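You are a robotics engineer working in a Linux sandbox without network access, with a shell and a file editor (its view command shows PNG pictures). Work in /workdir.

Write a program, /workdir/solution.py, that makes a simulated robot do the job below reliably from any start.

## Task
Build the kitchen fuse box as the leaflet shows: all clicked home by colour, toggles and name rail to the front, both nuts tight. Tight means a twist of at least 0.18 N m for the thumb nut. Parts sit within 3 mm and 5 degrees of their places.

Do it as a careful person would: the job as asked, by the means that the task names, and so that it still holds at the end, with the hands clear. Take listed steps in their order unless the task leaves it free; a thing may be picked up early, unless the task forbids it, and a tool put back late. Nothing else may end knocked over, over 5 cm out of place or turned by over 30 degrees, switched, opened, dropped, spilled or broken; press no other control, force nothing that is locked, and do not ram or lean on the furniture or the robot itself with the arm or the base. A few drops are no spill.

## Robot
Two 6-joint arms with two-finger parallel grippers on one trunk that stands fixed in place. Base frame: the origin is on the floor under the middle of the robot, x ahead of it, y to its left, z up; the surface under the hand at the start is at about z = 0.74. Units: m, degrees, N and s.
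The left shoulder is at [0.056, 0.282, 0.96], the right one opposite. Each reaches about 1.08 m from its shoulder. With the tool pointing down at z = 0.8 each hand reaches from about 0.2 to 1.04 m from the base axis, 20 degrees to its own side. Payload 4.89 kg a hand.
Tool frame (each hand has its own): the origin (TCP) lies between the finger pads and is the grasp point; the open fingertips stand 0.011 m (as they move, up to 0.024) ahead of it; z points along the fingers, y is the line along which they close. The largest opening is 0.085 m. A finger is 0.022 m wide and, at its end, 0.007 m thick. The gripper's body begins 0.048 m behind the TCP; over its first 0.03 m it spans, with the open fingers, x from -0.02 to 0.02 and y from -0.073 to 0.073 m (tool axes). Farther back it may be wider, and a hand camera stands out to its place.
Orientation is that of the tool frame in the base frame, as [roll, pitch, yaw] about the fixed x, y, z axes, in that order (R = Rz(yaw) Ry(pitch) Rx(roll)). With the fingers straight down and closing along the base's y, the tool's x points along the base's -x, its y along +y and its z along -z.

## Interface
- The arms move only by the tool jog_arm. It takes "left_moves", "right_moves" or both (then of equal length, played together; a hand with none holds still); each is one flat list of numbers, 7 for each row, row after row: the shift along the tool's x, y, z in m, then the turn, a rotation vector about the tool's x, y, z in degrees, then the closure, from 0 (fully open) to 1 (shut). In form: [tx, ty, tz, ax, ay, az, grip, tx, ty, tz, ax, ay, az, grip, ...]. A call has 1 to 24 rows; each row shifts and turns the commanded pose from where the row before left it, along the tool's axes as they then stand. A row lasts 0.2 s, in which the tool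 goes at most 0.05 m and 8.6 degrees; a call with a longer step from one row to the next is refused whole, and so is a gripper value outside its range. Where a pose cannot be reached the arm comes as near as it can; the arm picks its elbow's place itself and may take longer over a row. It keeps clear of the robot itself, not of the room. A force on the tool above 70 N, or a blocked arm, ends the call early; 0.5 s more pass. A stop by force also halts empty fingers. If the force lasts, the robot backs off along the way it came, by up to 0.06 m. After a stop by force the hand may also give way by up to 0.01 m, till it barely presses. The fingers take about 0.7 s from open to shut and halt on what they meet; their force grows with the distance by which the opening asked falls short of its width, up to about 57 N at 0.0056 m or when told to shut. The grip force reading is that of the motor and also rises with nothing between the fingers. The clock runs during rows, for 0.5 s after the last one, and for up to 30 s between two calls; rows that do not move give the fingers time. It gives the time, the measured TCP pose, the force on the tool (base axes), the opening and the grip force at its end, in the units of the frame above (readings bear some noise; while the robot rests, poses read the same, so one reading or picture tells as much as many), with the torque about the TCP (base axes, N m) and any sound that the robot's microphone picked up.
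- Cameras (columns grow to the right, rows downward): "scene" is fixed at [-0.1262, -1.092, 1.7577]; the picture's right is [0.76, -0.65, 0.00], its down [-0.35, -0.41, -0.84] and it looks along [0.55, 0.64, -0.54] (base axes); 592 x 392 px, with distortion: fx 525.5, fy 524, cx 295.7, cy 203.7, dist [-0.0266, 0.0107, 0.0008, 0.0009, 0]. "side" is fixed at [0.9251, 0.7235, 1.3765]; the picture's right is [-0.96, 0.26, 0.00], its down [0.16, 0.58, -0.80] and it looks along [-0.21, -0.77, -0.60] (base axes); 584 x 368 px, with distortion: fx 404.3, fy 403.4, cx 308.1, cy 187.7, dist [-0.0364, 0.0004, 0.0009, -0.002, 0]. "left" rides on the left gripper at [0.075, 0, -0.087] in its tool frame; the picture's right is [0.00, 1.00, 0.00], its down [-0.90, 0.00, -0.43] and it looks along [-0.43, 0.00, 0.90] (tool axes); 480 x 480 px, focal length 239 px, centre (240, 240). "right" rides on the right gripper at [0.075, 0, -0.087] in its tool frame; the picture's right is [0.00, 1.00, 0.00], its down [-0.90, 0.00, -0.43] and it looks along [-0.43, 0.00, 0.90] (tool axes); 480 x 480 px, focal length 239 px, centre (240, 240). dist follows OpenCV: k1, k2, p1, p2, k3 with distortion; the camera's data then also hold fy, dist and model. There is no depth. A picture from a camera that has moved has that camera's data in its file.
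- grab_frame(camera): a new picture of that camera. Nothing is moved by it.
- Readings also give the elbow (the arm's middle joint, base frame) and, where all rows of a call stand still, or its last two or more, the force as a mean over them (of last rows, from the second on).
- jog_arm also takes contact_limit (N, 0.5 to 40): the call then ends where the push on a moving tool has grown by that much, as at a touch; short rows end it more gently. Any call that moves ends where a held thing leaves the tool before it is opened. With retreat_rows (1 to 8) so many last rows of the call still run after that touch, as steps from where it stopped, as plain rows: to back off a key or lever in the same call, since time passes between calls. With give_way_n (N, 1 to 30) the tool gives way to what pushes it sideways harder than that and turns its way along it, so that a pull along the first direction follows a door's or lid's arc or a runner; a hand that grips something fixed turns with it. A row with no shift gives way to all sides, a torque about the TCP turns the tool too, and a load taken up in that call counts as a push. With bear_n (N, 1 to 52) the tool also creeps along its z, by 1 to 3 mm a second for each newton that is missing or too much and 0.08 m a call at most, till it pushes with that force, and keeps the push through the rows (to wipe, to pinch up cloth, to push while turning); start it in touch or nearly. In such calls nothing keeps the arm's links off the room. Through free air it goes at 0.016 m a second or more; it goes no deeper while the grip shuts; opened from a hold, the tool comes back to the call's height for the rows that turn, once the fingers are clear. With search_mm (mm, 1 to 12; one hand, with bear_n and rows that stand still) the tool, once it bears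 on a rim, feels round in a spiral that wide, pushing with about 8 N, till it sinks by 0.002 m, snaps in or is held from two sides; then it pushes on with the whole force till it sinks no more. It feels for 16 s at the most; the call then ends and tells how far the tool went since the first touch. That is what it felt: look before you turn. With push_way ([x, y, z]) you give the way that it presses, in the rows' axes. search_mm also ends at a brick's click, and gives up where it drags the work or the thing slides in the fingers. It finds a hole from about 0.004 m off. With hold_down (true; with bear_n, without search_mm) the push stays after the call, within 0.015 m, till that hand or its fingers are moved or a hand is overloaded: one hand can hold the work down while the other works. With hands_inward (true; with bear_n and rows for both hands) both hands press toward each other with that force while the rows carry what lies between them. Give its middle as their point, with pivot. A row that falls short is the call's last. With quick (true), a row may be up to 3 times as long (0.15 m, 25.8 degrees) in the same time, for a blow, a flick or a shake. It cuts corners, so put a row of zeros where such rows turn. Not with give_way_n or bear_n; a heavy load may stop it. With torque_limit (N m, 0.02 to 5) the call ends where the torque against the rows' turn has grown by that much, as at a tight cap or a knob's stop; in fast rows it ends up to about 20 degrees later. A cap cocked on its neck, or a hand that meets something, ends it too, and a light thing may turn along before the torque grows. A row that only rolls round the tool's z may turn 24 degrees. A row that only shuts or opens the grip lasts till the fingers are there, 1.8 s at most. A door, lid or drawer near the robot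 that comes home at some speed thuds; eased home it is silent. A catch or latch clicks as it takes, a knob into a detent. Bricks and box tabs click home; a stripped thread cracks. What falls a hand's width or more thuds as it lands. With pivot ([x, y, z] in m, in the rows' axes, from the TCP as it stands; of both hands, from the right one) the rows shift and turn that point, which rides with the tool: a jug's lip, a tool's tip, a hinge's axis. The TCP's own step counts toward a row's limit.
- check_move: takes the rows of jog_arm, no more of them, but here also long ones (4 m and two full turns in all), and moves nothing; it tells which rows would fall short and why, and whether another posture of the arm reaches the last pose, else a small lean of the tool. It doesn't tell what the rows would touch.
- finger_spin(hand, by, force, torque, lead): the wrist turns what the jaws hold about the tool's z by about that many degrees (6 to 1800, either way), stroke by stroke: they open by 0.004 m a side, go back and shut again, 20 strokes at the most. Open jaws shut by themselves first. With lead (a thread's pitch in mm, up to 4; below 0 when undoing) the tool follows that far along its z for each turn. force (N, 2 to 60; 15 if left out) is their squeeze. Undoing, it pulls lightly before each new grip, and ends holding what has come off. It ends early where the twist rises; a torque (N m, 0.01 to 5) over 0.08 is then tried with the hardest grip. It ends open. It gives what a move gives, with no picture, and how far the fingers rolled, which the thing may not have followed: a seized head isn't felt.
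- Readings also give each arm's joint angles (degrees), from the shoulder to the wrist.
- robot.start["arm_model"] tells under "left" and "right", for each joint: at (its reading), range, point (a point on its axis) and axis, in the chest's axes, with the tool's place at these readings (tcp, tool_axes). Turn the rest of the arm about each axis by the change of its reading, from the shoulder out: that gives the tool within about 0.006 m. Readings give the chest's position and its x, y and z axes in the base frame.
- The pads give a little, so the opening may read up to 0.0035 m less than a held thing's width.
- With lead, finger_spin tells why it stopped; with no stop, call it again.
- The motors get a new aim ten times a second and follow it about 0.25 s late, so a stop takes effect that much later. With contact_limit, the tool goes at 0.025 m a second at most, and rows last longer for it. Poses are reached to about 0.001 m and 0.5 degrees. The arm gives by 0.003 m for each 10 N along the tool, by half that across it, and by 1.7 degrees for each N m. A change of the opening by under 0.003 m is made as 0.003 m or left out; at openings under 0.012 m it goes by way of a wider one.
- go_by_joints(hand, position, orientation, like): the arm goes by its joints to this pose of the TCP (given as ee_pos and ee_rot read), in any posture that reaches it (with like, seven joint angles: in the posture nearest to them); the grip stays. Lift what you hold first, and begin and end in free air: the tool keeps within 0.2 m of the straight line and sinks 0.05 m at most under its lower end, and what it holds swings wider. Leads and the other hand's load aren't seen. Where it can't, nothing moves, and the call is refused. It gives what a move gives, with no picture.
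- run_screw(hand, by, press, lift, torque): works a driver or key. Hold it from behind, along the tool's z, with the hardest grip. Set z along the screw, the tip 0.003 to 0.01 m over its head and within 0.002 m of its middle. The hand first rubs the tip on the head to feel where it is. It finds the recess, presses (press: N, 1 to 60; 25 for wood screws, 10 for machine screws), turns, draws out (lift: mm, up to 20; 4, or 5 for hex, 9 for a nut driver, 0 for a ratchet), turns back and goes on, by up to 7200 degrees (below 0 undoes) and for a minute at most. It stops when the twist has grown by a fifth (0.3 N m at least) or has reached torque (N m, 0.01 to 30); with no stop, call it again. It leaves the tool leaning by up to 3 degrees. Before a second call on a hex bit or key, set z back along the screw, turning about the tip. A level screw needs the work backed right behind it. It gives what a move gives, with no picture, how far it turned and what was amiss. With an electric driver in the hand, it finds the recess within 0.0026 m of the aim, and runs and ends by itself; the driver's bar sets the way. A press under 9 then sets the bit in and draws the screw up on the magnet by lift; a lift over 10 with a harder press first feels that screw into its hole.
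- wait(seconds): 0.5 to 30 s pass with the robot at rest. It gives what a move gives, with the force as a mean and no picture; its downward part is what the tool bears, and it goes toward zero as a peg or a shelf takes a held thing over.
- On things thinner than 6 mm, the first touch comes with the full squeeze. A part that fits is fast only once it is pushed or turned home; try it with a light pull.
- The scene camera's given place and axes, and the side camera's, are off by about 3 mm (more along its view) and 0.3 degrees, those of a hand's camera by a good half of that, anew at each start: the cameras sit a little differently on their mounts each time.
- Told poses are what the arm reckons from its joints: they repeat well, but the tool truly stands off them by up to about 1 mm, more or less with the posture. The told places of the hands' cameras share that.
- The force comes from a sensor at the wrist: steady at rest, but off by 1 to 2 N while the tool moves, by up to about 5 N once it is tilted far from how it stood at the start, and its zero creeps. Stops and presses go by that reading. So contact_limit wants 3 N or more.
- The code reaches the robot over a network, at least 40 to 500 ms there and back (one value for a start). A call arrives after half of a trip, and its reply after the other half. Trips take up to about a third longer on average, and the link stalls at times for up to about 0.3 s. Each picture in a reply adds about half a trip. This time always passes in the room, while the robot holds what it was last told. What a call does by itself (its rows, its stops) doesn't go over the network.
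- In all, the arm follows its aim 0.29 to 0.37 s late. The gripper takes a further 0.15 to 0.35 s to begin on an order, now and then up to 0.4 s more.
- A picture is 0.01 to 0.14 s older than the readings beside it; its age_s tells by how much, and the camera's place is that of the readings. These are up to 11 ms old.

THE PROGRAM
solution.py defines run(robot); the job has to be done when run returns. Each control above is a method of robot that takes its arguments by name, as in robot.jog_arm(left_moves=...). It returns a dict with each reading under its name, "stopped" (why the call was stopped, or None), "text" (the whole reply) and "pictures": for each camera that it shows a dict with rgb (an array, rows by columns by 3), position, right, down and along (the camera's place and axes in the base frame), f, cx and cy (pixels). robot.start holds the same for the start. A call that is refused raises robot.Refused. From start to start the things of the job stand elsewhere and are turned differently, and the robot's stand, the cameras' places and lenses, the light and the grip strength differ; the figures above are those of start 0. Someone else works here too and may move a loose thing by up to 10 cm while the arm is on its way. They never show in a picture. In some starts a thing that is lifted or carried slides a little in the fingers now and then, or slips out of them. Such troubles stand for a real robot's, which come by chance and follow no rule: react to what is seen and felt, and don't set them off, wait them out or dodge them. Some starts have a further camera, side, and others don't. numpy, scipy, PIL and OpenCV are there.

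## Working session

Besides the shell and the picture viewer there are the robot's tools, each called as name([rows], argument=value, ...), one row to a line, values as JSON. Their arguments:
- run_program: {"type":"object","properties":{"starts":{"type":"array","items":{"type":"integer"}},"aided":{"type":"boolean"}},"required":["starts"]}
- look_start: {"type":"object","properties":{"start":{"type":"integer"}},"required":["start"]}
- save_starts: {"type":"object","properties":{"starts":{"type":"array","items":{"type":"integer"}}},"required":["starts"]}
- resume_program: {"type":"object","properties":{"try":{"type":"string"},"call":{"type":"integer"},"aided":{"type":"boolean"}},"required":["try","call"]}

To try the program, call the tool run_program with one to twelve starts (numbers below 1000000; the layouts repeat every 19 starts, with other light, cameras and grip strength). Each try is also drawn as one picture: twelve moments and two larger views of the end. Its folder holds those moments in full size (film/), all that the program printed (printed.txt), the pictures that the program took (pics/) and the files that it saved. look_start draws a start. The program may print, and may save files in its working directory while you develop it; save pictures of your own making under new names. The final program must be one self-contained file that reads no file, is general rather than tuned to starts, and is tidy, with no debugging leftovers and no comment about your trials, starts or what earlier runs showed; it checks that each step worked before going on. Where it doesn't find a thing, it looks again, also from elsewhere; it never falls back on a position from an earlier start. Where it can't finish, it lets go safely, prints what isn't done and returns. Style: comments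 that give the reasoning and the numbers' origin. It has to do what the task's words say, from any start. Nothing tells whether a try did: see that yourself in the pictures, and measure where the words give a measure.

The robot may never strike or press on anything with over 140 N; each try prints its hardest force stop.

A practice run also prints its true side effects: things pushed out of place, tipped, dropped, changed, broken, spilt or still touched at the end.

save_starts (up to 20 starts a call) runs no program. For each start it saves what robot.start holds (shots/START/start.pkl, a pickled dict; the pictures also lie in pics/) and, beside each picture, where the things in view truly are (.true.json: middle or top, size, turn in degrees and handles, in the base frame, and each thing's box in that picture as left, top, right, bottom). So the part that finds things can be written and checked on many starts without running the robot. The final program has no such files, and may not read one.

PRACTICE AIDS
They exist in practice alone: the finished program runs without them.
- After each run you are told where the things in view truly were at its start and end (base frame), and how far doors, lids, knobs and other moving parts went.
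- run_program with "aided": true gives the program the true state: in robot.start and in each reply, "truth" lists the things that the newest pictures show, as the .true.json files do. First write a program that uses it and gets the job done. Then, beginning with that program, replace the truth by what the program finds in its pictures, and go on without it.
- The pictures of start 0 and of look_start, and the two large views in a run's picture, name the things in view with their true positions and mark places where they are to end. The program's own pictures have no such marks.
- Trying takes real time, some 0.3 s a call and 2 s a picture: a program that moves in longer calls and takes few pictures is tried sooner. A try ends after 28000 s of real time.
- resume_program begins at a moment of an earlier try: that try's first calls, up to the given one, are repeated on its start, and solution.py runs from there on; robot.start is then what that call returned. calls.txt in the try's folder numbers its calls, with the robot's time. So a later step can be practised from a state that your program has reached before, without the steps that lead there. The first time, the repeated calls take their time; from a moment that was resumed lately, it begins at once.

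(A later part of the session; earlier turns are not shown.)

```bash
cd /workdir; ls; ls src dev; wc -l src/*
```

```text
dev
pics
runs
shots
solution.py
src
start0
tmp
dev:
b.sh
box.json
cams.pkl
data.py
dimfit.py
dims.json
e1.py
e2.py
e3.py
e4.py
fit1.py
fitdim.py
kin0.py
log0.py
m.py
mock.py
mont.py
mount.npy
p1.py
pp.sh
r1.py
rect.py
s1.py
t1.py
v1.py
v10.py
v11.py
v12.py
v13.py
v2.py
v3.py
v4.py
v5.py
v6.py
v7.py
v8.py
v9.py
wrap.py
xlib.py

src:
a_geom.py
b_parts.py
c_arm.py
d_motion.py
e_vision.py
f_plan.py
g_world.py
h_job.py
  133 src/a_geom.py
  147 src/b_parts.py
  135 src/c_arm.py
  188 src/d_motion.py
  380 src/e_vision.py
  164 src/f_plan.py
  135 src/g_world.py
  364 src/h_job.py
 1646 total
```

```bash
cd /workdir; cat src/a_geom.py src/b_parts.py src/c_arm.py
```

```text
import collections
import contextlib
import dataclasses
import functools
import itertools

import cv2
import numpy as np
from scipy.spatial import ConvexHull
from scipy.spatial.transform import Rotation

# Lengths are mm and angles degrees throughout; only the robot's own calls are in m. A pose is a 4 x 4 matrix.
X, Y, Z = np.eye(3)


# ---------------------------------------------------------------------------------------------------- poses

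def turn(vector):
    """The rotation matrix of a rotation vector in degrees."""
    return cv2.Rodrigues(np.radians(np.asarray(vector, float)))[0]


def turn_of(rotation):
    """The rotation vector, in degrees, of a rotation matrix."""
    return np.degrees(Rotation.from_matrix(rotation[:3, :3]).as_rotvec())


def pose(place=(0, 0, 0), rotation=None):
    result = np.eye(4)
    result[:3, 3] = place
    if rotation is not None:
        result[:3, :3] = rotation
    return result


def inverse(frame):
    return pose(-frame[:3, :3].T @ frame[:3, 3], frame[:3, :3].T)


def apply(frame, points):
    return np.asarray(points, float) @ frame[:3, :3].T + frame[:3, 3]


def shifted(frame, by):
    return pose(frame[:3, 3] + by, frame[:3, :3])


def turned(frame, vector, about):
    """The frame turned by a rotation vector (world axes) about a point."""
    rotation = turn(vector)
    return pose(about + rotation @ (frame[:3, 3] - about), rotation @ frame[:3, :3])


def apart(a, b):
    """The distance and the angle between two poses."""
    cosine = (np.trace(a[:3, :3].T @ b[:3, :3]) - 1) / 2
    return np.linalg.norm(a[:3, 3] - b[:3, 3]), np.degrees(np.arccos(np.clip(cosine, -1, 1)))


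def unit(vector):
    return np.asarray(vector, float) / (np.linalg.norm(vector, axis=-1, keepdims=True) + 1e-12)


# ---------------------------------------------------------------------------------------------------- shapes

def box(xs, ys, zs, colour):
    return np.array(list(itertools.product(xs, ys, zs)), float), colour


def prism(xs, outline, colour):
    """A convex outline in y and z, drawn out along x."""
    return np.array([(x, y, z) for x in xs for y, z in outline], float), colour


def cylinder(x, y, radius, zs, colour, sides=20):
    angles = (np.arange(sides) + 0.5) * 2 * np.pi / sides
    return np.array([(x + radius * np.cos(a), y + radius * np.sin(a), z) for z in zs for a in angles]), colour


def both(span):
    """A span and its mirror image."""
    return [tuple(span), (-span[1], -span[0])]


class Shape:
    """A rigid thing as a union of coloured convex solids, with what ray casting and edge fitting need of it."""

    def __init__(self, solids, spacing=3.0):
        planes, self.first, edges = [], [], []
        self.first_corner = np.cumsum([0] + [len(corners) for corners, _ in solids[:-1]])
        for (corners, _), offset in zip(solids, self.first_corner):
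            hull = ConvexHull(corners)
            self.first.append(sum(map(len, planes)))
            planes.append(hull.equations[np.unique(hull.equations.round(4) + 0.0, axis=0, return_index=True)[1]])
            for i, (triangle, neighbours) in enumerate(zip(hull.simplices, hull.neighbors)):
                for k, j in enumerate(neighbours):
                    if i < j and hull.equations[i, :3] @ hull.equations[j, :3] < 0.9999:
                        edges.append(np.delete(triangle, k) + offset)
        self.solid_of = np.repeat(np.arange(len(solids)), [len(p) for p in planes])
        self.normals, self.offsets = np.vstack(planes)[:, :3], np.vstack(planes)[:, 3]
        self.colours = np.array([COLOURS[colour] for _, colour in solids], float)
        self.names = np.array([colour for _, colour in solids])
        self.corners = np.vstack([corners for corners, _ in solids])
        self.low, self.high = self.corners.min(0), self.corners.max(0)
        self.middle, self.radius = (self.low + self.high) / 2, np.linalg.norm(self.high - self.low) / 2
        # Points along the edges, without those that lie buried in another solid or come twice.
        ends, shares = [], []
        for a, b in edges:
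            count = int(np.linalg.norm(self.corners[b] - self.corners[a]) / spacing + 0.4)
            ends += [(a, b)] * count
            shares += list((np.arange(count) + 0.5) / max(count, 1))
        ends, shares = np.array(ends), np.array(shares)[:, None]
        points = self.corners[ends[:, 0]] * (1 - shares) + self.corners[ends[:, 1]] * shares
        keep = np.unique(points.round(1) + 0.0, axis=0, return_index=True)[1]
        keep = np.sort(keep[self.distance(points[keep]) > -0.05])
        self.ends, self.shares, self.edge_points = ends[keep], shares[keep], points[keep]
        self.edge_ways = unit(self.corners[self.ends[:, 1]] - self.corners[self.ends[:, 0]])

    def distance(self, points):
        """How far the points are outside (never overrated); below zero inside."""
        return np.maximum.reduceat(points @ self.normals.T + self.offsets, self.first, axis=1).min(1)

    def cast(self, origin, ways):
        """For rays from one origin: how far each goes to its first hit (inf for none) and which face that is."""
        slope = ways @ self.normals.T
        slope[np.abs(slope) < 1e-9] = 1e-9
        reach = -(self.normals @ origin + self.offsets) / slope
        entries = np.where(slope < 0, reach, -np.inf)
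        enter = np.maximum.reduceat(entries, self.first, axis=1)
        leave = np.minimum.reduceat(np.where(slope > 0, reach, np.inf), self.first, axis=1)
        enter[(enter > leave) | (enter < 0)] = np.inf
        solid = enter.argmin(1)
        return enter.min(1), np.where(self.solid_of == solid[:, None], entries, -np.inf).argmax(1)


# ---------------------------------------------------------------------------------------------------- the kit
# All sizes were measured by fitting these solids to close pictures taken from many sides. The box's frame has its
# origin on the mat under the middle of the base, x along the rail (to the right, seen from the front), y to the
# back and z up. Each part's frame has the same axes when the part is home, and its origin under the part's middle.

# What the cameras show for each material in middling light, on a face that looks up.
COLOURS = dict(white=(198, 200, 202), plate=(180, 184, 187), wall=(186, 188, 188), cover=(195, 196, 192),
               wood=(142, 127, 104), steel=(148, 154, 160), dark=(94, 98, 104), black=(50, 51, 53), mat=(64, 92, 76),
               table=(150, 160, 155), blue=(60, 103, 178), green=(64, 126, 72), yellow=(218, 179, 49),
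               red=(164, 67, 64), grey=(119, 124, 132), orange=(205, 116, 56), brass=(121, 104, 57))
ROW = ["yellow", "blue", "blue", "grey", "grey", "red"]  # the breakers after the leakage switch, as on the leaflet
PITCH = 18  # of the breakers on the rail
PLATE = 25.5  # the top of the base's plate, on which bars, breakers and cover sit
TABLE = -10.7  # the table's top
STUD_X, STUD_TOP, COVER_TOP = 100, 98.5, PLATE + 61


def base_solids():
    solids = [box((-130, 130), (-90, 90), (0, 17), "wood"), box((-117.6, 117.6), (-77.6, 77.6), (17, PLATE), "plate"),
              box((-73, 73), (-17.5, 17.5), (PLATE, 32.2), "steel")]
    print_depth = (PLATE - 1, PLATE + 0.1)
    for side, colour in ((-1, "blue"), (1, "green")):
        solids += [box((side * 73, side * 79.7), (-21.8, 21.8), (PLATE, 45.3), "dark"),
                   cylinder(side * STUD_X, 0, 8, (PLATE, 83), "plate", 12),
                   cylinder(side * STUD_X, 0, 3, (83, STUD_TOP), "steel", 8),
                   box((side * 30, side * 60), (55, 63), print_depth, colour)]
        # A bar's holder: two U-shaped walls, 3 thick and 6 high.
        solids += [box(np.add(xs, side * 45), (48.5, 69.5), (PLATE, 31.4), "wall") for xs in both((35.5, 38.5))]
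        solids += [box(np.add(xs, side * 45), np.add(ys, 59), (PLATE, 31.4), "wall")
                   for xs in both((12.2, 35.5)) for ys in both((7.5, 10.5))]
    solids.append(box((-71.7, -36.7), (-71.4, -60.6), print_depth, "white"))
    for i, colour in enumerate(ROW):
        solids.append(box(np.add((-35.7, -18.7), i * PITCH), (-71.4, -60.6), print_depth, colour))
    return solids


def device_solids(half, colour):
    """A breaker or the leakage switch: two feet, a body with the busbar's slot in front, a nose, toggle and screws."""
    xs, nose = (-half, half), half - 0.5
    solids = [box((1 - half, half - 1), ys, (0, 6.5), "white") for ys in both((18.1, 41.1))]
    solids += [box(xs, ys, (32, 43.8), "white") for ys in ((-41.1, -34.8), (-31.3, -22.5), (22.5, 41.1))]
    solids += [cylinder(x, 32, 3.2, (43, 44), "black", 8) for x in ((0,) if half < 10 else (-9, 9))]
    return solids + [box(xs, (-41.1, 41.1), (6.5, 32), "white"), box((-nose, nose), (-22.5, 22.5), (32, 65.8), colour),
                     box((3 - nose, nose - 3), (-15.5, -8.5), (65.8, 72), "black")]


def cover_solids():
    """A lid with a window, two square holes and the name rail, on four walls."""
    lid = (58, 61)
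    solids = [box((-118, 118), ys, lid, "cover") for ys in both((23.7, 78))]
    solids += [box(xs, ys, lid, "cover") for xs in both((73, 118)) for ys in both((4.2, 23.7))]
    solids += [box(xs, (-4.2, 4.2), lid, "cover") for xs in both((73, 95.7)) + both((104.1, 118))]
    solids += [box(xs, (-78, 78), (0, lid[0]), "cover") for xs in both((115.5, 118))]
    solids += [box((-115.5, 115.5), ys, (0, lid[0]), "cover") for ys in both((75.5, 78))]
    return solids + [box((-73, 73), (-51.8, -36), (61, 72.8), "dark"),
                     box((-71, 71), (-49.5, -38.3), (72, 72.9), "white")]


class Kind:
    """A kind of part.

    shape: its looks. bulk: its outer form, for collisions. centre: its centre of mass, roughly.
    zones: where it can be pinched, as (axis of the pinch, low corner, high corner); the first is the zone by which
    it is put home. twins: the turns that leave it looking and working the same. entry: the way into its place, as
    offsets from there. caught: from this height over its place on, it is caught between the sides that guide it.
    """

    def __init__(self, name, solids, bulk, centre, zones, twins=(), entry=(), caught=0):
        self.name, self.solids, self.centre, self.zones = name, solids, np.array(centre, float), zones
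        self.entry, self.caught = np.array(entry, float), caught
        self.shape = Shape(solids)
        self.bulk = Shape(bulk or solids, spacing=7)
        self.twins = [np.eye(4)] + [turned(np.eye(4), vector, self.shape.middle) for vector in twins]
        self.round = name == "thumb nut"
        self.rests = self.find_rests()

    def find_rests(self):
        """The poses in which it can lie on a level top at z = 0: upright first, then the steadiest."""
        hull, rests = ConvexHull(self.bulk.corners), []
        planes = hull.equations[np.unique(hull.equations.round(4) + 0.0, axis=0, return_index=True)[1]]
        for plane in planes:
            down = plane[:3]
            axis = np.cross(down, -Z)
            angle = np.degrees(np.arctan2(np.linalg.norm(axis), -down[2]))
            rest = pose(rotation=turn(180 * Y if down[2] > 0.999999 else unit(axis) * angle))
            centre = apply(rest, self.centre)
            rest = shifted(rest, (-centre[0], -centre[1], -plane[3]))
            corners = apply(rest, self.bulk.corners)
            footing = -ConvexHull(corners[corners[:, 2] < 0.01, :2]).equations[:, 2].max()
            tipping = np.degrees(np.arctan2(footing, centre[2] - plane[3]))
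            upright = down[2] < -0.999999
            twin_known = any(np.allclose(apply(twin, down) - twin[:3, 3], -other[2, :3], atol=0.01)
                             for twin in self.twins for _, other in rests)
            if (tipping > 9 or upright) and not twin_known:
                rests.append((1000 if upright else tipping, rest))
        return [rest for _, rest in sorted(rests, key=lambda item: -item[0])]


def device(name, half, colour):
    xs = (-half, half)
    bulk = [box(xs, (-41, 41), (0, 44), "white"), box(xs, (-22.5, 22.5), (44, 66), colour),
            box((3.2 - half, half - 3.2), (-15.4, -8.6), (66, 72.5), "black")]
    zones = [(1, (-half, -22.5, 44), (half, 22.5, 66)), (0, (-half, -30, 8), (half, 41, 44)),
             (0, (-half, -22.5, 25), (half, 22.5, 66)), (2, (-half, 23, 0), (half, 41, 44)),
             (2, (-half, -41, 0), (half, -23, 44))]
    # It goes down 4 mm to the right of its place till it is beside its left neighbour, and only then closes the gap.
    return Kind(name, device_solids(half, colour), bulk, (0, 0, 30), zones, entry=[(4, 0, 82), (4, 0, 25), (0, 0, 23)], caught=4.5)


def bar(name, colour):
    solids = [box((-34.9, 34.9), (-7, 7), (0, 17.9), colour), box((-31.9, 31.9), (-3.9, 3.9), (17.9, 22), "brass")]
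    zones = [(1, (-35, -7, 0), (35, 7, 18)), (0, (-35, -7, 0), (35, 7, 18)), (2, (-32, -4, 0), (32, 4, 22))]
    return Kind(name, solids, None, (0, 0, 10.5), zones, [180 * Z], entry=[(0, 0, 32), (0, 0, 13)], caught=4)


SWITCH = device("earth leakage switch", 17.5, "white")
BREAKERS = {colour: device(colour + " breaker", 8.5, colour) for colour in dict.fromkeys(ROW)}
NEUTRAL_BAR, EARTH_BAR = bar("neutral bar", "blue"), bar("earth bar", "green")
BUSBAR = Kind("busbar", [box((-71.3, 71.3), (-13, 13), (8, 11.8), "orange"), box((-71.3, 71.3), (-13, -6.1), (11.8, 21), "orange"),
                         box((-68, 68), (8.1, 9.9), (0, 8), "brass")], None, (0, -2, 11),
              [(1, (-71, -13, 12), (71, -6, 21)), (1, (-71, -13, 8), (71, 13, 12)), (2, (-71, -13, 8), (71, -6, 21))],
              entry=[(0, -4, 45), (0, 0, 15)], caught=6)
BUSBAR.rests[0] = pose(12.5 * Z)  # upright, it hangs by its flange in a slotted rest
COVER = Kind("cover", cover_solids(), None, (0, -2, 42), [(1, (-73, -52, 61), (73, -36, 73))],
             entry=[(0, 0, 92), (0, 0, 23)], caught=6)
# A nut is turned by its upper half, so that the fingers pass over the breakers beside it.
NUT = Kind("thumb nut", [cylinder(0, 0, 13.5, (0, 14), "black", 24)], [cylinder(0, 0, 13.6, (0, 14), "black", 12)],
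           (0, 0, 7), [(1, (-6, -13.5, 6.5), (6, 13.5, 14)), (1, (-6, -13.5, 0), (6, 13.5, 14))],
           [180 * Y, *np.outer(range(30, 360, 30), Z)], entry=[(0, 0, 40), (0, 0, 21)], caught=10.5)
BASE = Kind("base", base_solids(), None, (0, 0, 15), [])

# The leaflet's steps in their order, each with the part's place in the box's frame.
STEPS = [(NEUTRAL_BAR, (-45, 59, PLATE)), (EARTH_BAR, (45, 59, PLATE)), (SWITCH, (-54, 0, PLATE)),
         *[(BREAKERS[colour], (-27 + i * PITCH, 0, PLATE)) for i, colour in enumerate(ROW)],
         (BUSBAR, (0, -42, PLATE + 36)), (COVER, (0, 0, PLATE)),
         (NUT, (-STUD_X, 0, COVER_TOP)), (NUT, (STUD_X, 0, COVER_TOP))]

# The workplace, in the box's frame: table, wiring board with the busbar's slotted rest, and the bench to the right.
FURNITURE = [box((-410, 410), (-390, 700), (-50, TABLE), "table"), box((-399.5, 399.5), (-140, 199.5), (TABLE, 0), "mat"),
             box((-390, -240), (-83, -71.3), (0, 20.7), "wood"), box((-390, -240), (-68.7, -62), (0, 20.7), "wood")]
BENCH = [box((428, 1200), (-138, 700), (124, 160), "steel"), box((440, 1200), (-120, 700), (-700, 124), "wall"),
         box((520, 1200), (-100, 700), (160, 215), "wall")]
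# The leaflet leans back by 30 degrees; this wedge holds all of the space behind the board where it may stand.
LEAFLET = [prism((-270, 270), [(214, TABLE), (372, 262), (560, 262), (560, TABLE)], "cover")]
WORKPLACE = Shape(FURNITURE + BENCH, spacing=40)


# ---------------------------------------------------------------------------------------------------- the arms
# Link lengths are those of robot.start["arm_model"]. The left arm is the mirror image of the right one.

SHOULDER = np.array([60.0, -420.0, 960.0])
UPPER_ARM, FOREARM, SIDE_STEP, WRIST_LINK, TOOL_LENGTH = 425.0, 392.0, 134.0, 100.0, 242.1
# The joints' ranges, narrowed to keep the arm in front and its fifth joint off the singular ends, and a reserve
# for corrections. The elbow's is large because near full stretch a millimetre takes several degrees.
JOINT_LOW, JOINT_HIGH = np.array([-100, -60, 4, -60, 15, -174]), np.array([100, 108, 160, 250, 165, 174])
RESERVE = np.array([2, 2, 9, 3, 3, 4])
OPEN = 85.0
DOWN = turn(180 * Y)  # fingers down, camera toward the robot
# The camera in the tool's frame; its axes are the picture's right, the picture's down and the way it looks.
CAMERA = pose((75, 0, -87), Rotation.from_matrix([[0, -0.9023, -0.4311], [1, 0, 0], [0, -0.4311, 0.9023]]).as_matrix())


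def mirror(side):
    return np.array([1.0, 1.0 if side == "right" else -1.0, 1.0])


def dot(a, b):
    return np.einsum("...i,...i", a, b)


def joints_for(side, tools):
    """The joint angles for one or many tool poses, elbow up; NaN where the arm is too short."""
    x, z, place = (tools[..., :3, k] * mirror(side) for k in (0, 2, 3))
    wrist = place - TOOL_LENGTH * z - SHOULDER
    with np.errstate(invalid="ignore"):
        swing = np.arctan2(wrist[..., 1], wrist[..., 0]) - np.arcsin(SIDE_STEP / np.hypot(wrist[..., 0], wrist[..., 1]))
        outward = np.stack([np.cos(swing), np.sin(swing), 0 * swing], -1)
        across = np.cross(Z, outward)
        link = unit(np.cross(z, across))
        far, high = dot(wrist - WRIST_LINK * link, outward), (wrist - WRIST_LINK * link)[..., 2]
        elbow = np.arccos((far ** 2 + high ** 2 - UPPER_ARM ** 2 - FOREARM ** 2) / (2 * UPPER_ARM * FOREARM))
        lift = np.arctan2(far, high) - np.arctan2(FOREARM * np.sin(elbow), UPPER_ARM + FOREARM * np.cos(elbow))
        nod = lift + elbow + np.arctan2(link[..., 2], dot(link, outward))
        roll = np.arctan2(dot(np.cross(x, link), z), -dot(link, x))
        return np.degrees(np.stack([swing, lift, elbow, nod, np.arccos(dot(z, across)), roll], -1))


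def in_range(joints, reserves=1.0):
    return ((joints >= JOINT_LOW + reserves * RESERVE) & (joints <= JOINT_HIGH - reserves * RESERVE)).all(-1)


def posture(side, joints):
    """For joint angles: the tool's pose, and balls (centre, radius) that cover the arm's links."""
    swing, lift, elbow, nod, lean, roll = np.radians(joints)
    outward = np.array([np.cos(swing), np.sin(swing), 0])
    across = np.array([-outward[1], outward[0], 0])
    knee = SHOULDER + UPPER_ARM * (np.sin(lift) * outward + np.cos(lift) * Z)
    first = knee + FOREARM * (np.sin(lift + elbow) * outward + np.cos(lift + elbow) * Z)
    rise = nod - lift - elbow
    link = np.cos(rise) * outward + np.sin(rise) * Z
    z = np.cos(lean) * across + np.sin(lean) * (np.sin(rise) * outward - np.cos(rise) * Z)
    x = -np.cos(roll) * link - np.sin(roll) * np.cross(z, link)
    second = first + SIDE_STEP * across + WRIST_LINK * link
    rods = [(SHOULDER + 138 * across, knee + 138 * across, 62, 7), (knee, knee + 138 * across, 62, 3),
            (knee + 7 * across, first + 7 * across, 43, 12), (first - 15 * across, first + 127 * across, 45, 6),
            (second - 115 * link, second + 10 * link, 45, 6), (second - 20 * z, second + 70 * z, 44, 5)]
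    balls = np.vstack([np.c_[np.linspace(a, b, count) * mirror(side), np.full(count, r)] for a, b, r, count in rods])
    x, z = x * mirror(side), z * mirror(side)
    return pose((second + TOOL_LENGTH * z * mirror(side)) * mirror(side), np.stack([x, np.cross(z, x), z], 1)), balls


def reach_of_tips(opening):
    """How far the fingertips stand ahead of the TCP: they swing on links 57.5 long, from 11 when open to 24."""
    return np.sqrt(57.5 ** 2 - (opening / 2 - 5.5) ** 2) - 33


def hand_solids(opening):
    """The hand in the tool's frame, as measured in pictures of it; the fingers come first."""
    tip, inner = reach_of_tips(opening), opening / 2
    fingers, links = [], []
    for s in (-1, 1):
        fingers += [box((-11, 11), (s * inner, s * (inner + 7.2)), (tip - 37.5, tip), "black"),
                    prism((-8, 8), [(s * (inner + y), tip - z) for y, z in ((7, 7), (11.5, 11), (13, 38), (7, 38))], "black")]
        knuckle, outer = np.array([inner + 7.7, tip - 47]), np.array([inner + 25.7, tip - 53.5])
        for half, rod in ((19.5, [knuckle, (13.2, -80)]), (13, [knuckle, outer, (inner + 22, -92), (30, -88)])):
            outline = [(s * (y + dy), z + dz) for y, z in rod for dy, dz in ((7.5, 3), (3, 7.5), (-3, 7.5), (-7.5, 3), (0, -7))]
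            links.append(prism((-half, half), outline, "black"))
    return fingers + links + [
        box((-20, 20), (-26, 26), (-90, -48), "black"), cylinder(0, 0, 40.5, (-175, -84), "black", 12),
        box((-57, -34), (-19, 19), (-126, -84), "black"), box((-47, -38), (-7, 7), (-175, -150), "black")]


CAMERA_BODY = [(np.array([(x, y, z) for y in (-17, 17) for x, z in ((62, -93), (88, -79), (100, -106), (74, -123))], float), "black"),
               box((36, 74), (-8, 8), (-134, -106), "black")]


def skin(solids, spacing):
    """Points about that far apart all over the outside of some solids, their corners included."""
    corners, cloud = np.vstack([corners for corners, _ in solids]), []
    for points, _ in solids:
        for a, b, c in points[ConvexHull(points).simplices]:
            count = int(max(np.linalg.norm([b - a, c - b, a - c], axis=1)) / spacing * 2) + 1
            u, v = np.nonzero(np.add.outer(np.arange(count + 1), np.arange(count + 1)) <= count)
            cloud.append(a + np.outer(u / count, b - a) + np.outer(v / count, c - a))
    cloud = np.vstack([corners] + cloud)
    keep = np.unique(np.round(cloud / spacing), axis=0, return_index=True)[1]
    cloud = np.unique(np.vstack([corners, cloud[keep]]).round(2), axis=0)
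    return cloud[Shape(solids, spacing=50).distance(cloud) > -0.1]


@functools.lru_cache(maxsize=None)
def hand_points(opening):
    """Points all over the hand, closest together on the fingers, for collision tests. The opening is in whole mm."""
    solids = hand_solids(opening)
    return np.vstack([skin(solids[:4], 6), skin(solids[4:] + CAMERA_BODY, 17)])


class Obstacles:
    """Convex solids in the robot's frame, for asking how near points come to any of them."""

    def __init__(self, placed):
        self.planes, low, high = [], [], []
        for shape, frame in placed:
            normals = shape.normals @ frame[:3, :3].T
            self.planes += np.split(np.c_[normals, shape.offsets - normals @ frame[:3, 3]], shape.first[1:])
            corners = apply(frame, shape.corners)
            low.append(np.minimum.reduceat(corners, shape.first_corner))
            high.append(np.maximum.reduceat(corners, shape.first_corner))
        self.low, self.high = np.vstack(low), np.vstack(high)

    def clearance(self, points, radii=0.0, enough=25.0):
        """The least distance of points (or balls) from the solids, or enough if it is more than that."""
        reach = enough + np.reshape(radii, (-1, 1))
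        near = np.flatnonzero(((self.low < (points + reach).max(0)) & (self.high > (points - reach).min(0))).all(1))
        if not len(near):
            return enough
        planes = np.vstack([self.planes[i] for i in near])
        first = np.cumsum([0] + [len(self.planes[i]) for i in near[:-1]])
        distances = np.maximum.reduceat(planes[:, :3] @ points.T + planes[:, 3:], first)
        return min(enough, (distances.min(0) - radii).min())
```

```bash
cd /workdir; cat src/d_motion.py src/f_plan.py
```

```text
# ---------------------------------------------------------------------------------------------------- moving

ROW_LENGTH, ROW_TURN = 47.0, 8.3  # a little under what a row allows


class Trouble(Exception):
    """Something went otherwise than planned; it calls for a new look and another try."""


class Slipped(Trouble):
    """The part has left the fingers."""


class GiveUp(Exception):
    """The job cannot be finished."""


def between(a, b, count):
    """That many poses on the straight way from a to b, b included."""
    vector = turn_of(b[:3, :3] @ a[:3, :3].T)
    return [pose(a[:3, 3] + s * (b[:3, 3] - a[:3, 3]), turn(s * vector) @ a[:3, :3]) for s in np.arange(1, count + 1) / count]


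def by_joints(side, start, goal, length, angle):
    """Postures on the way on which all joints turn evenly, at most that far apart; goal included, start not."""
    first, last = joints_for(side, start), joints_for(side, goal)
    distance, turning = apart(start, goal)
    count = int(max(distance / length, turning / angle, np.abs(last - first).max() / angle / 1.5)) + 1
    while True:
        postures = [posture(side, first + (last - first) * s) for s in np.arange(count + 1) / count]
        steps = np.array([apart(a[0], b[0]) for a, b in zip(postures, postures[1:])]).max(0) / (length, angle)
        if steps.max() <= 1:
            return postures[1:]
        count = int(count * steps.max()) + 1


def raised(side, tool, points, level):
    """The tool lifted till all its points are above a level, and drawn in if the arm is too short up there."""
    tool = shifted(tool, max(0, level - apply(tool, points)[:, 2].min()) * Z)
    for _ in range(12):
        if in_range(joints_for(side, tool), 0.5):
            return tool
        tool = shifted(tool, 15 * unit((SHOULDER * mirror(side) - tool[:3, 3]) * (1, 1, 0)))
    return None


def room_at(obstacles, tool, balls, points, enough=25.0):
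    """The free room round the hand's points and the arm's links; the links, being less well known, need 10 more."""
    return min(obstacles.clearance(apply(tool, points), enough=enough), obstacles.clearance(balls[:, :3], balls[:, 3] + 10, enough))


def route(side, start, goal, points, obstacles, floor):
    """The lowest way from one pose to another that keeps clear of things, as a list of poses to pass.

    Fast rows cut corners, so 16 mm of room are asked for, except close to an end that has less itself.
    """
    ends = [(end, obstacles.clearance(apply(end, points))) for end in (start, goal)]
    best, best_lack = None, np.inf
    for height in (-100, 70, 125, 190, 290):
        stops = [start] + [raised(side, end, points, floor + height) for end in (start, goal)] + [goal]
        if any(stop is None for stop in stops):
            continue
        stops = [stop for stop, following in zip(stops, stops[1:]) if max(apart(stop, following)) > 0.01] + [goal]
        lack = 0
        for a, b in zip(stops, stops[1:]):
            for tool, balls in by_joints(side, a, b, 22, 8):
                wanted = min(16, *(room - 1 + 0.12 * apart(end, tool)[0] for end, room in ends))
                lack = max(lack, wanted - room_at(obstacles, tool, balls, points))
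                if lack >= best_lack:
                    break
        if lack < best_lack:
            best, best_lack = stops, lack
        if lack <= 0:
            break
    if best_lack > 8:
        raise Trouble("there is no free way for the %s hand" % side)
    return best


class Arm:
    """One arm and its latest readings. Moves start from the measured pose, so that errors do not add up."""

    def __init__(self, robot, side):
        self.robot, self.side = robot, side
        self.closure = 0.0  # as last ordered
        self.mount = CAMERA  # the camera's true place in the tool's frame
        self.load, self.hold, self.width = None, None, 0  # the part in the fingers, its pose in the tool's frame, its width
        self.heard = ""
        self.read(robot.start)

    def read(self, reply):
        rotation = Rotation.from_euler("xyz", reply[self.side + "_ee_rot"], degrees=True).as_matrix()
        self.locate(pose(np.multiply(reply[self.side + "_ee_pos"], 1000), rotation))
        self.force = np.array(reply.get(self.side + "_mean force", reply[self.side + "_contact_force"]), float)
        self.torque = np.array(reply[self.side + "_moment"], float)
        self.opening = 1000 * reply[self.side + "_opening"]
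        self.heard += "".join(line for line in reply["text"].splitlines() if line.startswith("heard"))

    def locate(self, tool):
        self.tool = tool
        if self.load is not None:
            self.load.frame = tool @ self.hold

    def clicked(self):
        return "snap" in self.heard or "click" in self.heard

    def points(self):
        """Points all over the hand and its load, in the tool's frame."""
        points = hand_points(round(self.opening))
        return points if self.load is None else np.vstack([points, apply(self.hold, self.load.kind.bulk.edge_points)])

    def send(self, rows, **options):
        """Plays rows of shift, turn and closure. Returns why they ended early, or None."""
        rows = np.array(rows, float) / (1000, 1000, 1000, 1, 1, 1, 1)
        for i in range(0, len(rows), 24):
            reply = self.robot.jog_arm(**{self.side + "_moves": rows[i:i + 24].ravel().tolist()}, **options)
            self.read(reply)
            if self.load is not None and self.opening < self.width - 4:
                raise Slipped("the %s has left the fingers" % self.load.kind.name)
            if reply["stopped"] or "out of reach" in reply["text"]:
                return reply["stopped"] or "out of reach"
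        return None

    def follow(self, path, **options):
        """Goes through poses that lie a row apart at most."""
        steps = [inverse(a) @ b for a, b in zip([self.tool] + path, path)]
        return self.send([[*step[:3, 3], *turn_of(step), self.closure] for step in steps], **options)

    def line(self, goal, step=ROW_LENGTH, **options):
        distance, angle = apart(self.tool, goal)
        return self.follow(between(self.tool, goal, int(max(distance / step, angle / ROW_TURN)) + 1), **options)

    def shift(self, by, step=6, **options):
        """Moves the commanded pose, which under load runs ahead of the measured one."""
        count = int(np.linalg.norm(by) / step) + 1
        return self.send([[*(self.tool[:3, :3].T @ by / count), 0, 0, 0, self.closure]] * count, **options)

    def rest(self, **options):
        """Stands still for two rows, which gives the force as a mean."""
        return self.send([[0, 0, 0, 0, 0, 0, self.closure]] * 2, **options)

    def set_opening(self, opening):
        self.closure = float(np.clip(1 - opening / OPEN, 0, 1))
        self.send([[0, 0, 0, 0, 0, 0, self.closure]])

    def travel(self, goal, obstacles, floor, opening=None):
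        """Goes to a pose through free air; empty fingers take up their new opening on the way."""
        points = self.points() if opening is None else np.vstack([self.points(), hand_points(round(opening))])
        stops = route(self.side, self.tool, goal, points, obstacles, floor)
        path = []
        for a, b in zip(stops, stops[1:]):
            leg = [tool for tool, _ in by_joints(self.side, a, b, ROW_LENGTH, ROW_TURN)]
            path += leg + leg[-1:]  # a still row at each corner lets the arm catch up
        if opening is not None:
            self.closure = 1 - opening / OPEN
        stopped = self.follow(path or [goal])
        if stopped:
            raise Trouble("the %s hand was stopped on its way: %s" % (self.side, stopped))


def leaning(leans, headings, rolls):
    """Tool orientations: fingers down, rolled, then leant toward each heading."""
    return np.array([turn(lean * (turn(heading * Z) @ X)) @ turn(roll * Z) @ DOWN
                     for lean in leans for heading in (headings if lean else [0]) for roll in rolls])


VIEWS = leaning((0, 12, 24, 36, 48), range(0, 360, 45), range(0, 360, 30))


def effort(arm, joints):
    """How much the arm has to move to get to these joint angles, in degrees of the slowest joint."""
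    return np.abs(joints - joints_for(arm.side, arm.tool)).max(-1)


def view_of(arm, obstacles, target, distance, way=-Z):
    """A pose, with its cost, in which the camera sees a point just clear of the fingers and about along a way."""
    tools = np.tile(np.eye(4), (len(VIEWS), 1, 1))
    tools[:, :3, :3] = VIEWS
    tools[:, :3, 3] = target - distance * VIEWS[:, :, 2] - VIEWS @ CAMERA[:3, 3]
    joints = joints_for(arm.side, tools)
    costs = 6 * np.degrees(np.arccos(np.clip(VIEWS[:, :, 2] @ way, -1, 1))) + effort(arm, joints)
    costs[~in_range(joints, 2)] = np.inf
    for i in np.argsort(costs)[:60]:
        if costs[i] < np.inf and room_at(obstacles, *posture(arm.side, joints[i]), hand_points(round(OPEN))) > 20:
            return costs[i], tools[i]
    return np.inf, None


# ---------------------------------------------------------------------------------------------------- planning
# A part is moved by a grasp that suits both where it lies and where it is to go. Costs are in rough points: a
# grasp from straight above on a broad face costs about 10, a lean of 45 degrees 18 more, a change of hands 30.

STANDOFF = 60  # the hand comes in along its fingers from this far; from there the part is in the picture's middle


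class Grasps:
    """The ways to pinch a kind of part: tool poses in the part's frame, with width, cost and number of the zone."""

    def __init__(self, kind):
        tools, facts = [], []
        for zone, (axis, low, high) in enumerate(kind.zones):
            size, middle, y = np.subtract(high, low), np.add(low, high) / 2, np.eye(3)[axis]
            width, counts = size[axis], np.where(y, 1, np.ceil(size / 1.5))
            cells = np.array(list(itertools.product(*[((np.arange(n) + 0.5) / n - 0.5) * s for n, s in zip(counts, size)])))
            for angle in range(0, 360, 10):
                z = turn(angle * y) @ np.roll(y, 1)
                x, reach = np.cross(y, z), np.abs(z) @ size / 2
                depths = np.arange(3, min(2 * reach, 33) + 0.1, 1.5)
                sides, tips = (a.reshape(-1, 1) for a in np.meshgrid((0, -4, 4, -8, 8, -14, 14, -21, 21), depths - reach))
                covered = (np.abs(cells @ x - sides) < 11) & (cells @ z < tips) & (cells @ z > tips - 37.5)
                area = covered.mean(1) * size.prod() / width
                # Weight and push turn a part in the fingers the more, the farther from the pads' patch they act.
                lever = middle + covered @ cells / np.maximum(covered.sum(1, keepdims=True), 1) - kind.centre
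                cost = 2500 / np.maximum(area, 1) + 0.7 * np.abs(lever @ x) + 0.15 * np.abs(lever @ z) + 0.2 * np.abs(sides[:, 0])
                ends = middle + sides * x + tips * z
                corners = np.array([a * x + b * y for a in (-11, 0, 11) for b in (-width / 2 - 3, width / 2 + 3)])
                free = kind.bulk.distance((ends[:, None] + corners).reshape(-1, 3)).reshape(len(ends), -1).min(1) > 1.4
                for i in np.flatnonzero(free & (area >= 60)):
                    tools += [pose(ends[i] - reach_of_tips(width) * z, np.stack([s * x, s * y, z], 1)) for s in (1, -1)]
                    facts += [(width, cost[i], zone)] * 2
        self.tools, (self.widths, self.costs, self.zones) = np.array(tools), np.array(facts).T
        if kind.round:
            copies = [pose(rotation=turn(yaw * Z)) for yaw in range(0, 180, 30)]
            self.tools = np.concatenate([copy @ self.tools for copy in copies])
            self.widths, self.costs, self.zones = (np.tile(a, len(copies)) for a in (self.widths, self.costs, self.zones))

    def lowest(self, frame):
        """For each grasp, the height of the hand's lowest point when the part has that pose."""
        heights, upward = np.empty(len(self.tools)), frame[2] @ self.tools
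        for width in np.unique(self.widths):
            points = hand_points(round(width))
            points = points[ConvexHull(points).vertices]
            same = self.widths == width
            heights[same] = (upward[same, :3] @ points.T).min(1) + upward[same, 3]
        return heights


grasps_of = functools.lru_cache(maxsize=None)(Grasps)


def lean_of(tools):
    return np.degrees(np.arccos(np.clip(-tools[..., 2, 2], -1, 1)))


def backed(tool, by):
    return shifted(tool, -by * tool[:3, 2])


def hand_room(side, kind, frame, grasp, width, obstacles, offsets, margins):
    """The least room round the hand as it takes or leaves a part, and the opening to do that with.

    Shut, the hand moves by the offsets. Open by one of the margins, it moves back along its fingers.
    """
    tool, room = frame @ grasp, 6.0
    for shut in [tool] + [shifted(tool, offset) for offset in offsets]:
        joints = joints_for(side, shut)
        room = min(room, room_at(obstacles, *posture(side, joints), hand_points(round(width)), 6)) if in_range(joints, 0.8) else 0
        if room < 1.3:
            return 0, None
    if not in_range(joints_for(side, backed(tool, STANDOFF)), 0.8):
        return 0, None
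    best = (0, None)
    for margin in margins:
        opening = min(OPEN, round(width + margin))
        points = hand_points(opening)
        # The part's own edges are tested against the hand too: a corner could hide between the hand's points.
        own = min(kind.bulk.distance(apply(grasp, points)).min(), hand_shape(opening).distance(apply(inverse(grasp), kind.bulk.edge_points)).min())
        open_room = min(room, 2 * own, *(obstacles.clearance(apply(backed(tool, by), points), enough=6) for by in range(0, STANDOFF + 1, 12)))
        if open_room > best[0] + 0.5:
            best = (open_room, opening)
        if open_room >= room:
            break
    return best if best[0] >= 1.3 else (0, None)


@functools.lru_cache(maxsize=None)
def hand_shape(opening):
    return Shape(hand_solids(opening) + CAMERA_BODY, spacing=50)


@dataclasses.dataclass
class Move:
    arm: Arm
    part: "Part"
    grasp: np.ndarray  # the tool's pose in the part's frame
    width: float
    target: np.ndarray  # the part's pose at the end
    opening: float  # of the fingers before they take the part
    release: float  # and after they have let go
    seats: bool  # whether the target is the part's place in the box
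    cost: float


def best_move(arms, busy, part, targets, obstacles, seats, unrest):
    """The cheapest move of a part to one of the targets, each a pose and its cost; None if there is none.

    unrest: how much chance is mixed into the costs, so that a failed try is not simply repeated.
    """
    kind, grasps = part.kind, grasps_of(part.kind)

    def costs_at(frame):
        leans = lean_of(frame @ grasps.tools)
        free = grasps.lowest(frame) > apply(frame, kind.bulk.corners)[:, 2].min() + 1.3
        return np.where(free & (leans < 82), 0.3 * leans + 0.02 * np.maximum(leans - 30, 0) ** 2, np.inf)

    def postures(side, frame, chosen):
        tools = frame @ grasps.tools[chosen]
        joints = joints_for(side, tools)
        clear_of_trunk = (tools[:, 0, 3] - TOOL_LENGTH * tools[:, 0, 2] > 300)
        return joints, in_range(joints) & clear_of_trunk

    costs = grasps.costs + costs_at(part.frame) + unrest * np.random.default_rng(round(unrest)).random(len(grasps.costs))
    if seats:
        # The push that clicks a part home should come along the fingers; a nut needs the tool on its axis.
        leans = lean_of(grasps.tools)
        fitting = (leans < 1) & (np.abs(grasps.tools[:, :2, 3]).max(1) < 0.1) if kind.round else leans < 31
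        costs = np.where(fitting & (grasps.zones == 0), costs + 2 * leans, np.inf)
    options, by_tilt = [], {}
    for a, arm in enumerate(arms):
        usable = np.flatnonzero(costs < np.inf)
        first, reached = postures(arm.side, part.frame, usable)
        usable, first = usable[reached], first[reached]
        for t, (target, extra) in enumerate(targets):
            tilt = tuple(target[2].round(3))
            if tilt not in by_tilt:
                by_tilt[tilt] = costs_at(target)
            both_ends = by_tilt[tilt][usable] < np.inf
            chosen, start = usable[both_ends], first[both_ends]
            last, reached = postures(arm.side, target, chosen)
            total = (costs[chosen] + by_tilt[tilt][chosen] + extra + (0 if arm is busy else 30)
                     + 0.03 * effort(arm, start) + 0.04 * np.abs(last - start).max(1))
            options.append(np.c_[total, np.full(len(chosen), a), np.full(len(chosen), t), chosen][reached])
    options = np.vstack(options)
    best, best_cost, taking, tests = None, np.inf, {}, 0
    for cost, a, t, i in options[np.argsort(options[:, 0])]:
        if cost >= best_cost or tests > (2500 if best is None else 150):
            break
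        arm, target, grasp, width = arms[int(a)], targets[int(t)][0], grasps.tools[int(i)], grasps.widths[int(i)]
        if (a, i) not in taking:
            taking[a, i] = hand_room(arm.side, kind, part.frame, grasp, width, obstacles, (15 * Z, 35 * Z), (16, 9))
            tests += 1
        if taking[a, i][0]:
            entry = kind.entry @ target[:3, :3].T if seats else (30 * Z,)
            leaving = hand_room(arm.side, kind, target, grasp, width, obstacles, entry, (10, 5))
            tests += 1
            cost += 30 / taking[a, i][0] + 30 / max(leaving[0], 1e-9) - 10
            if leaving[0] and cost < best_cost:
                best, best_cost = Move(arm, part, grasp, width, target, taking[a, i][1], leaving[1], seats, cost), cost
                best.facts = 'cost %.0f tests %d/%d room %.1f %.1f zone %d' % (cost, tests, len(options), taking[a, i][0], leaving[0], grasps.zones[int(i)])  #D
    return best
```

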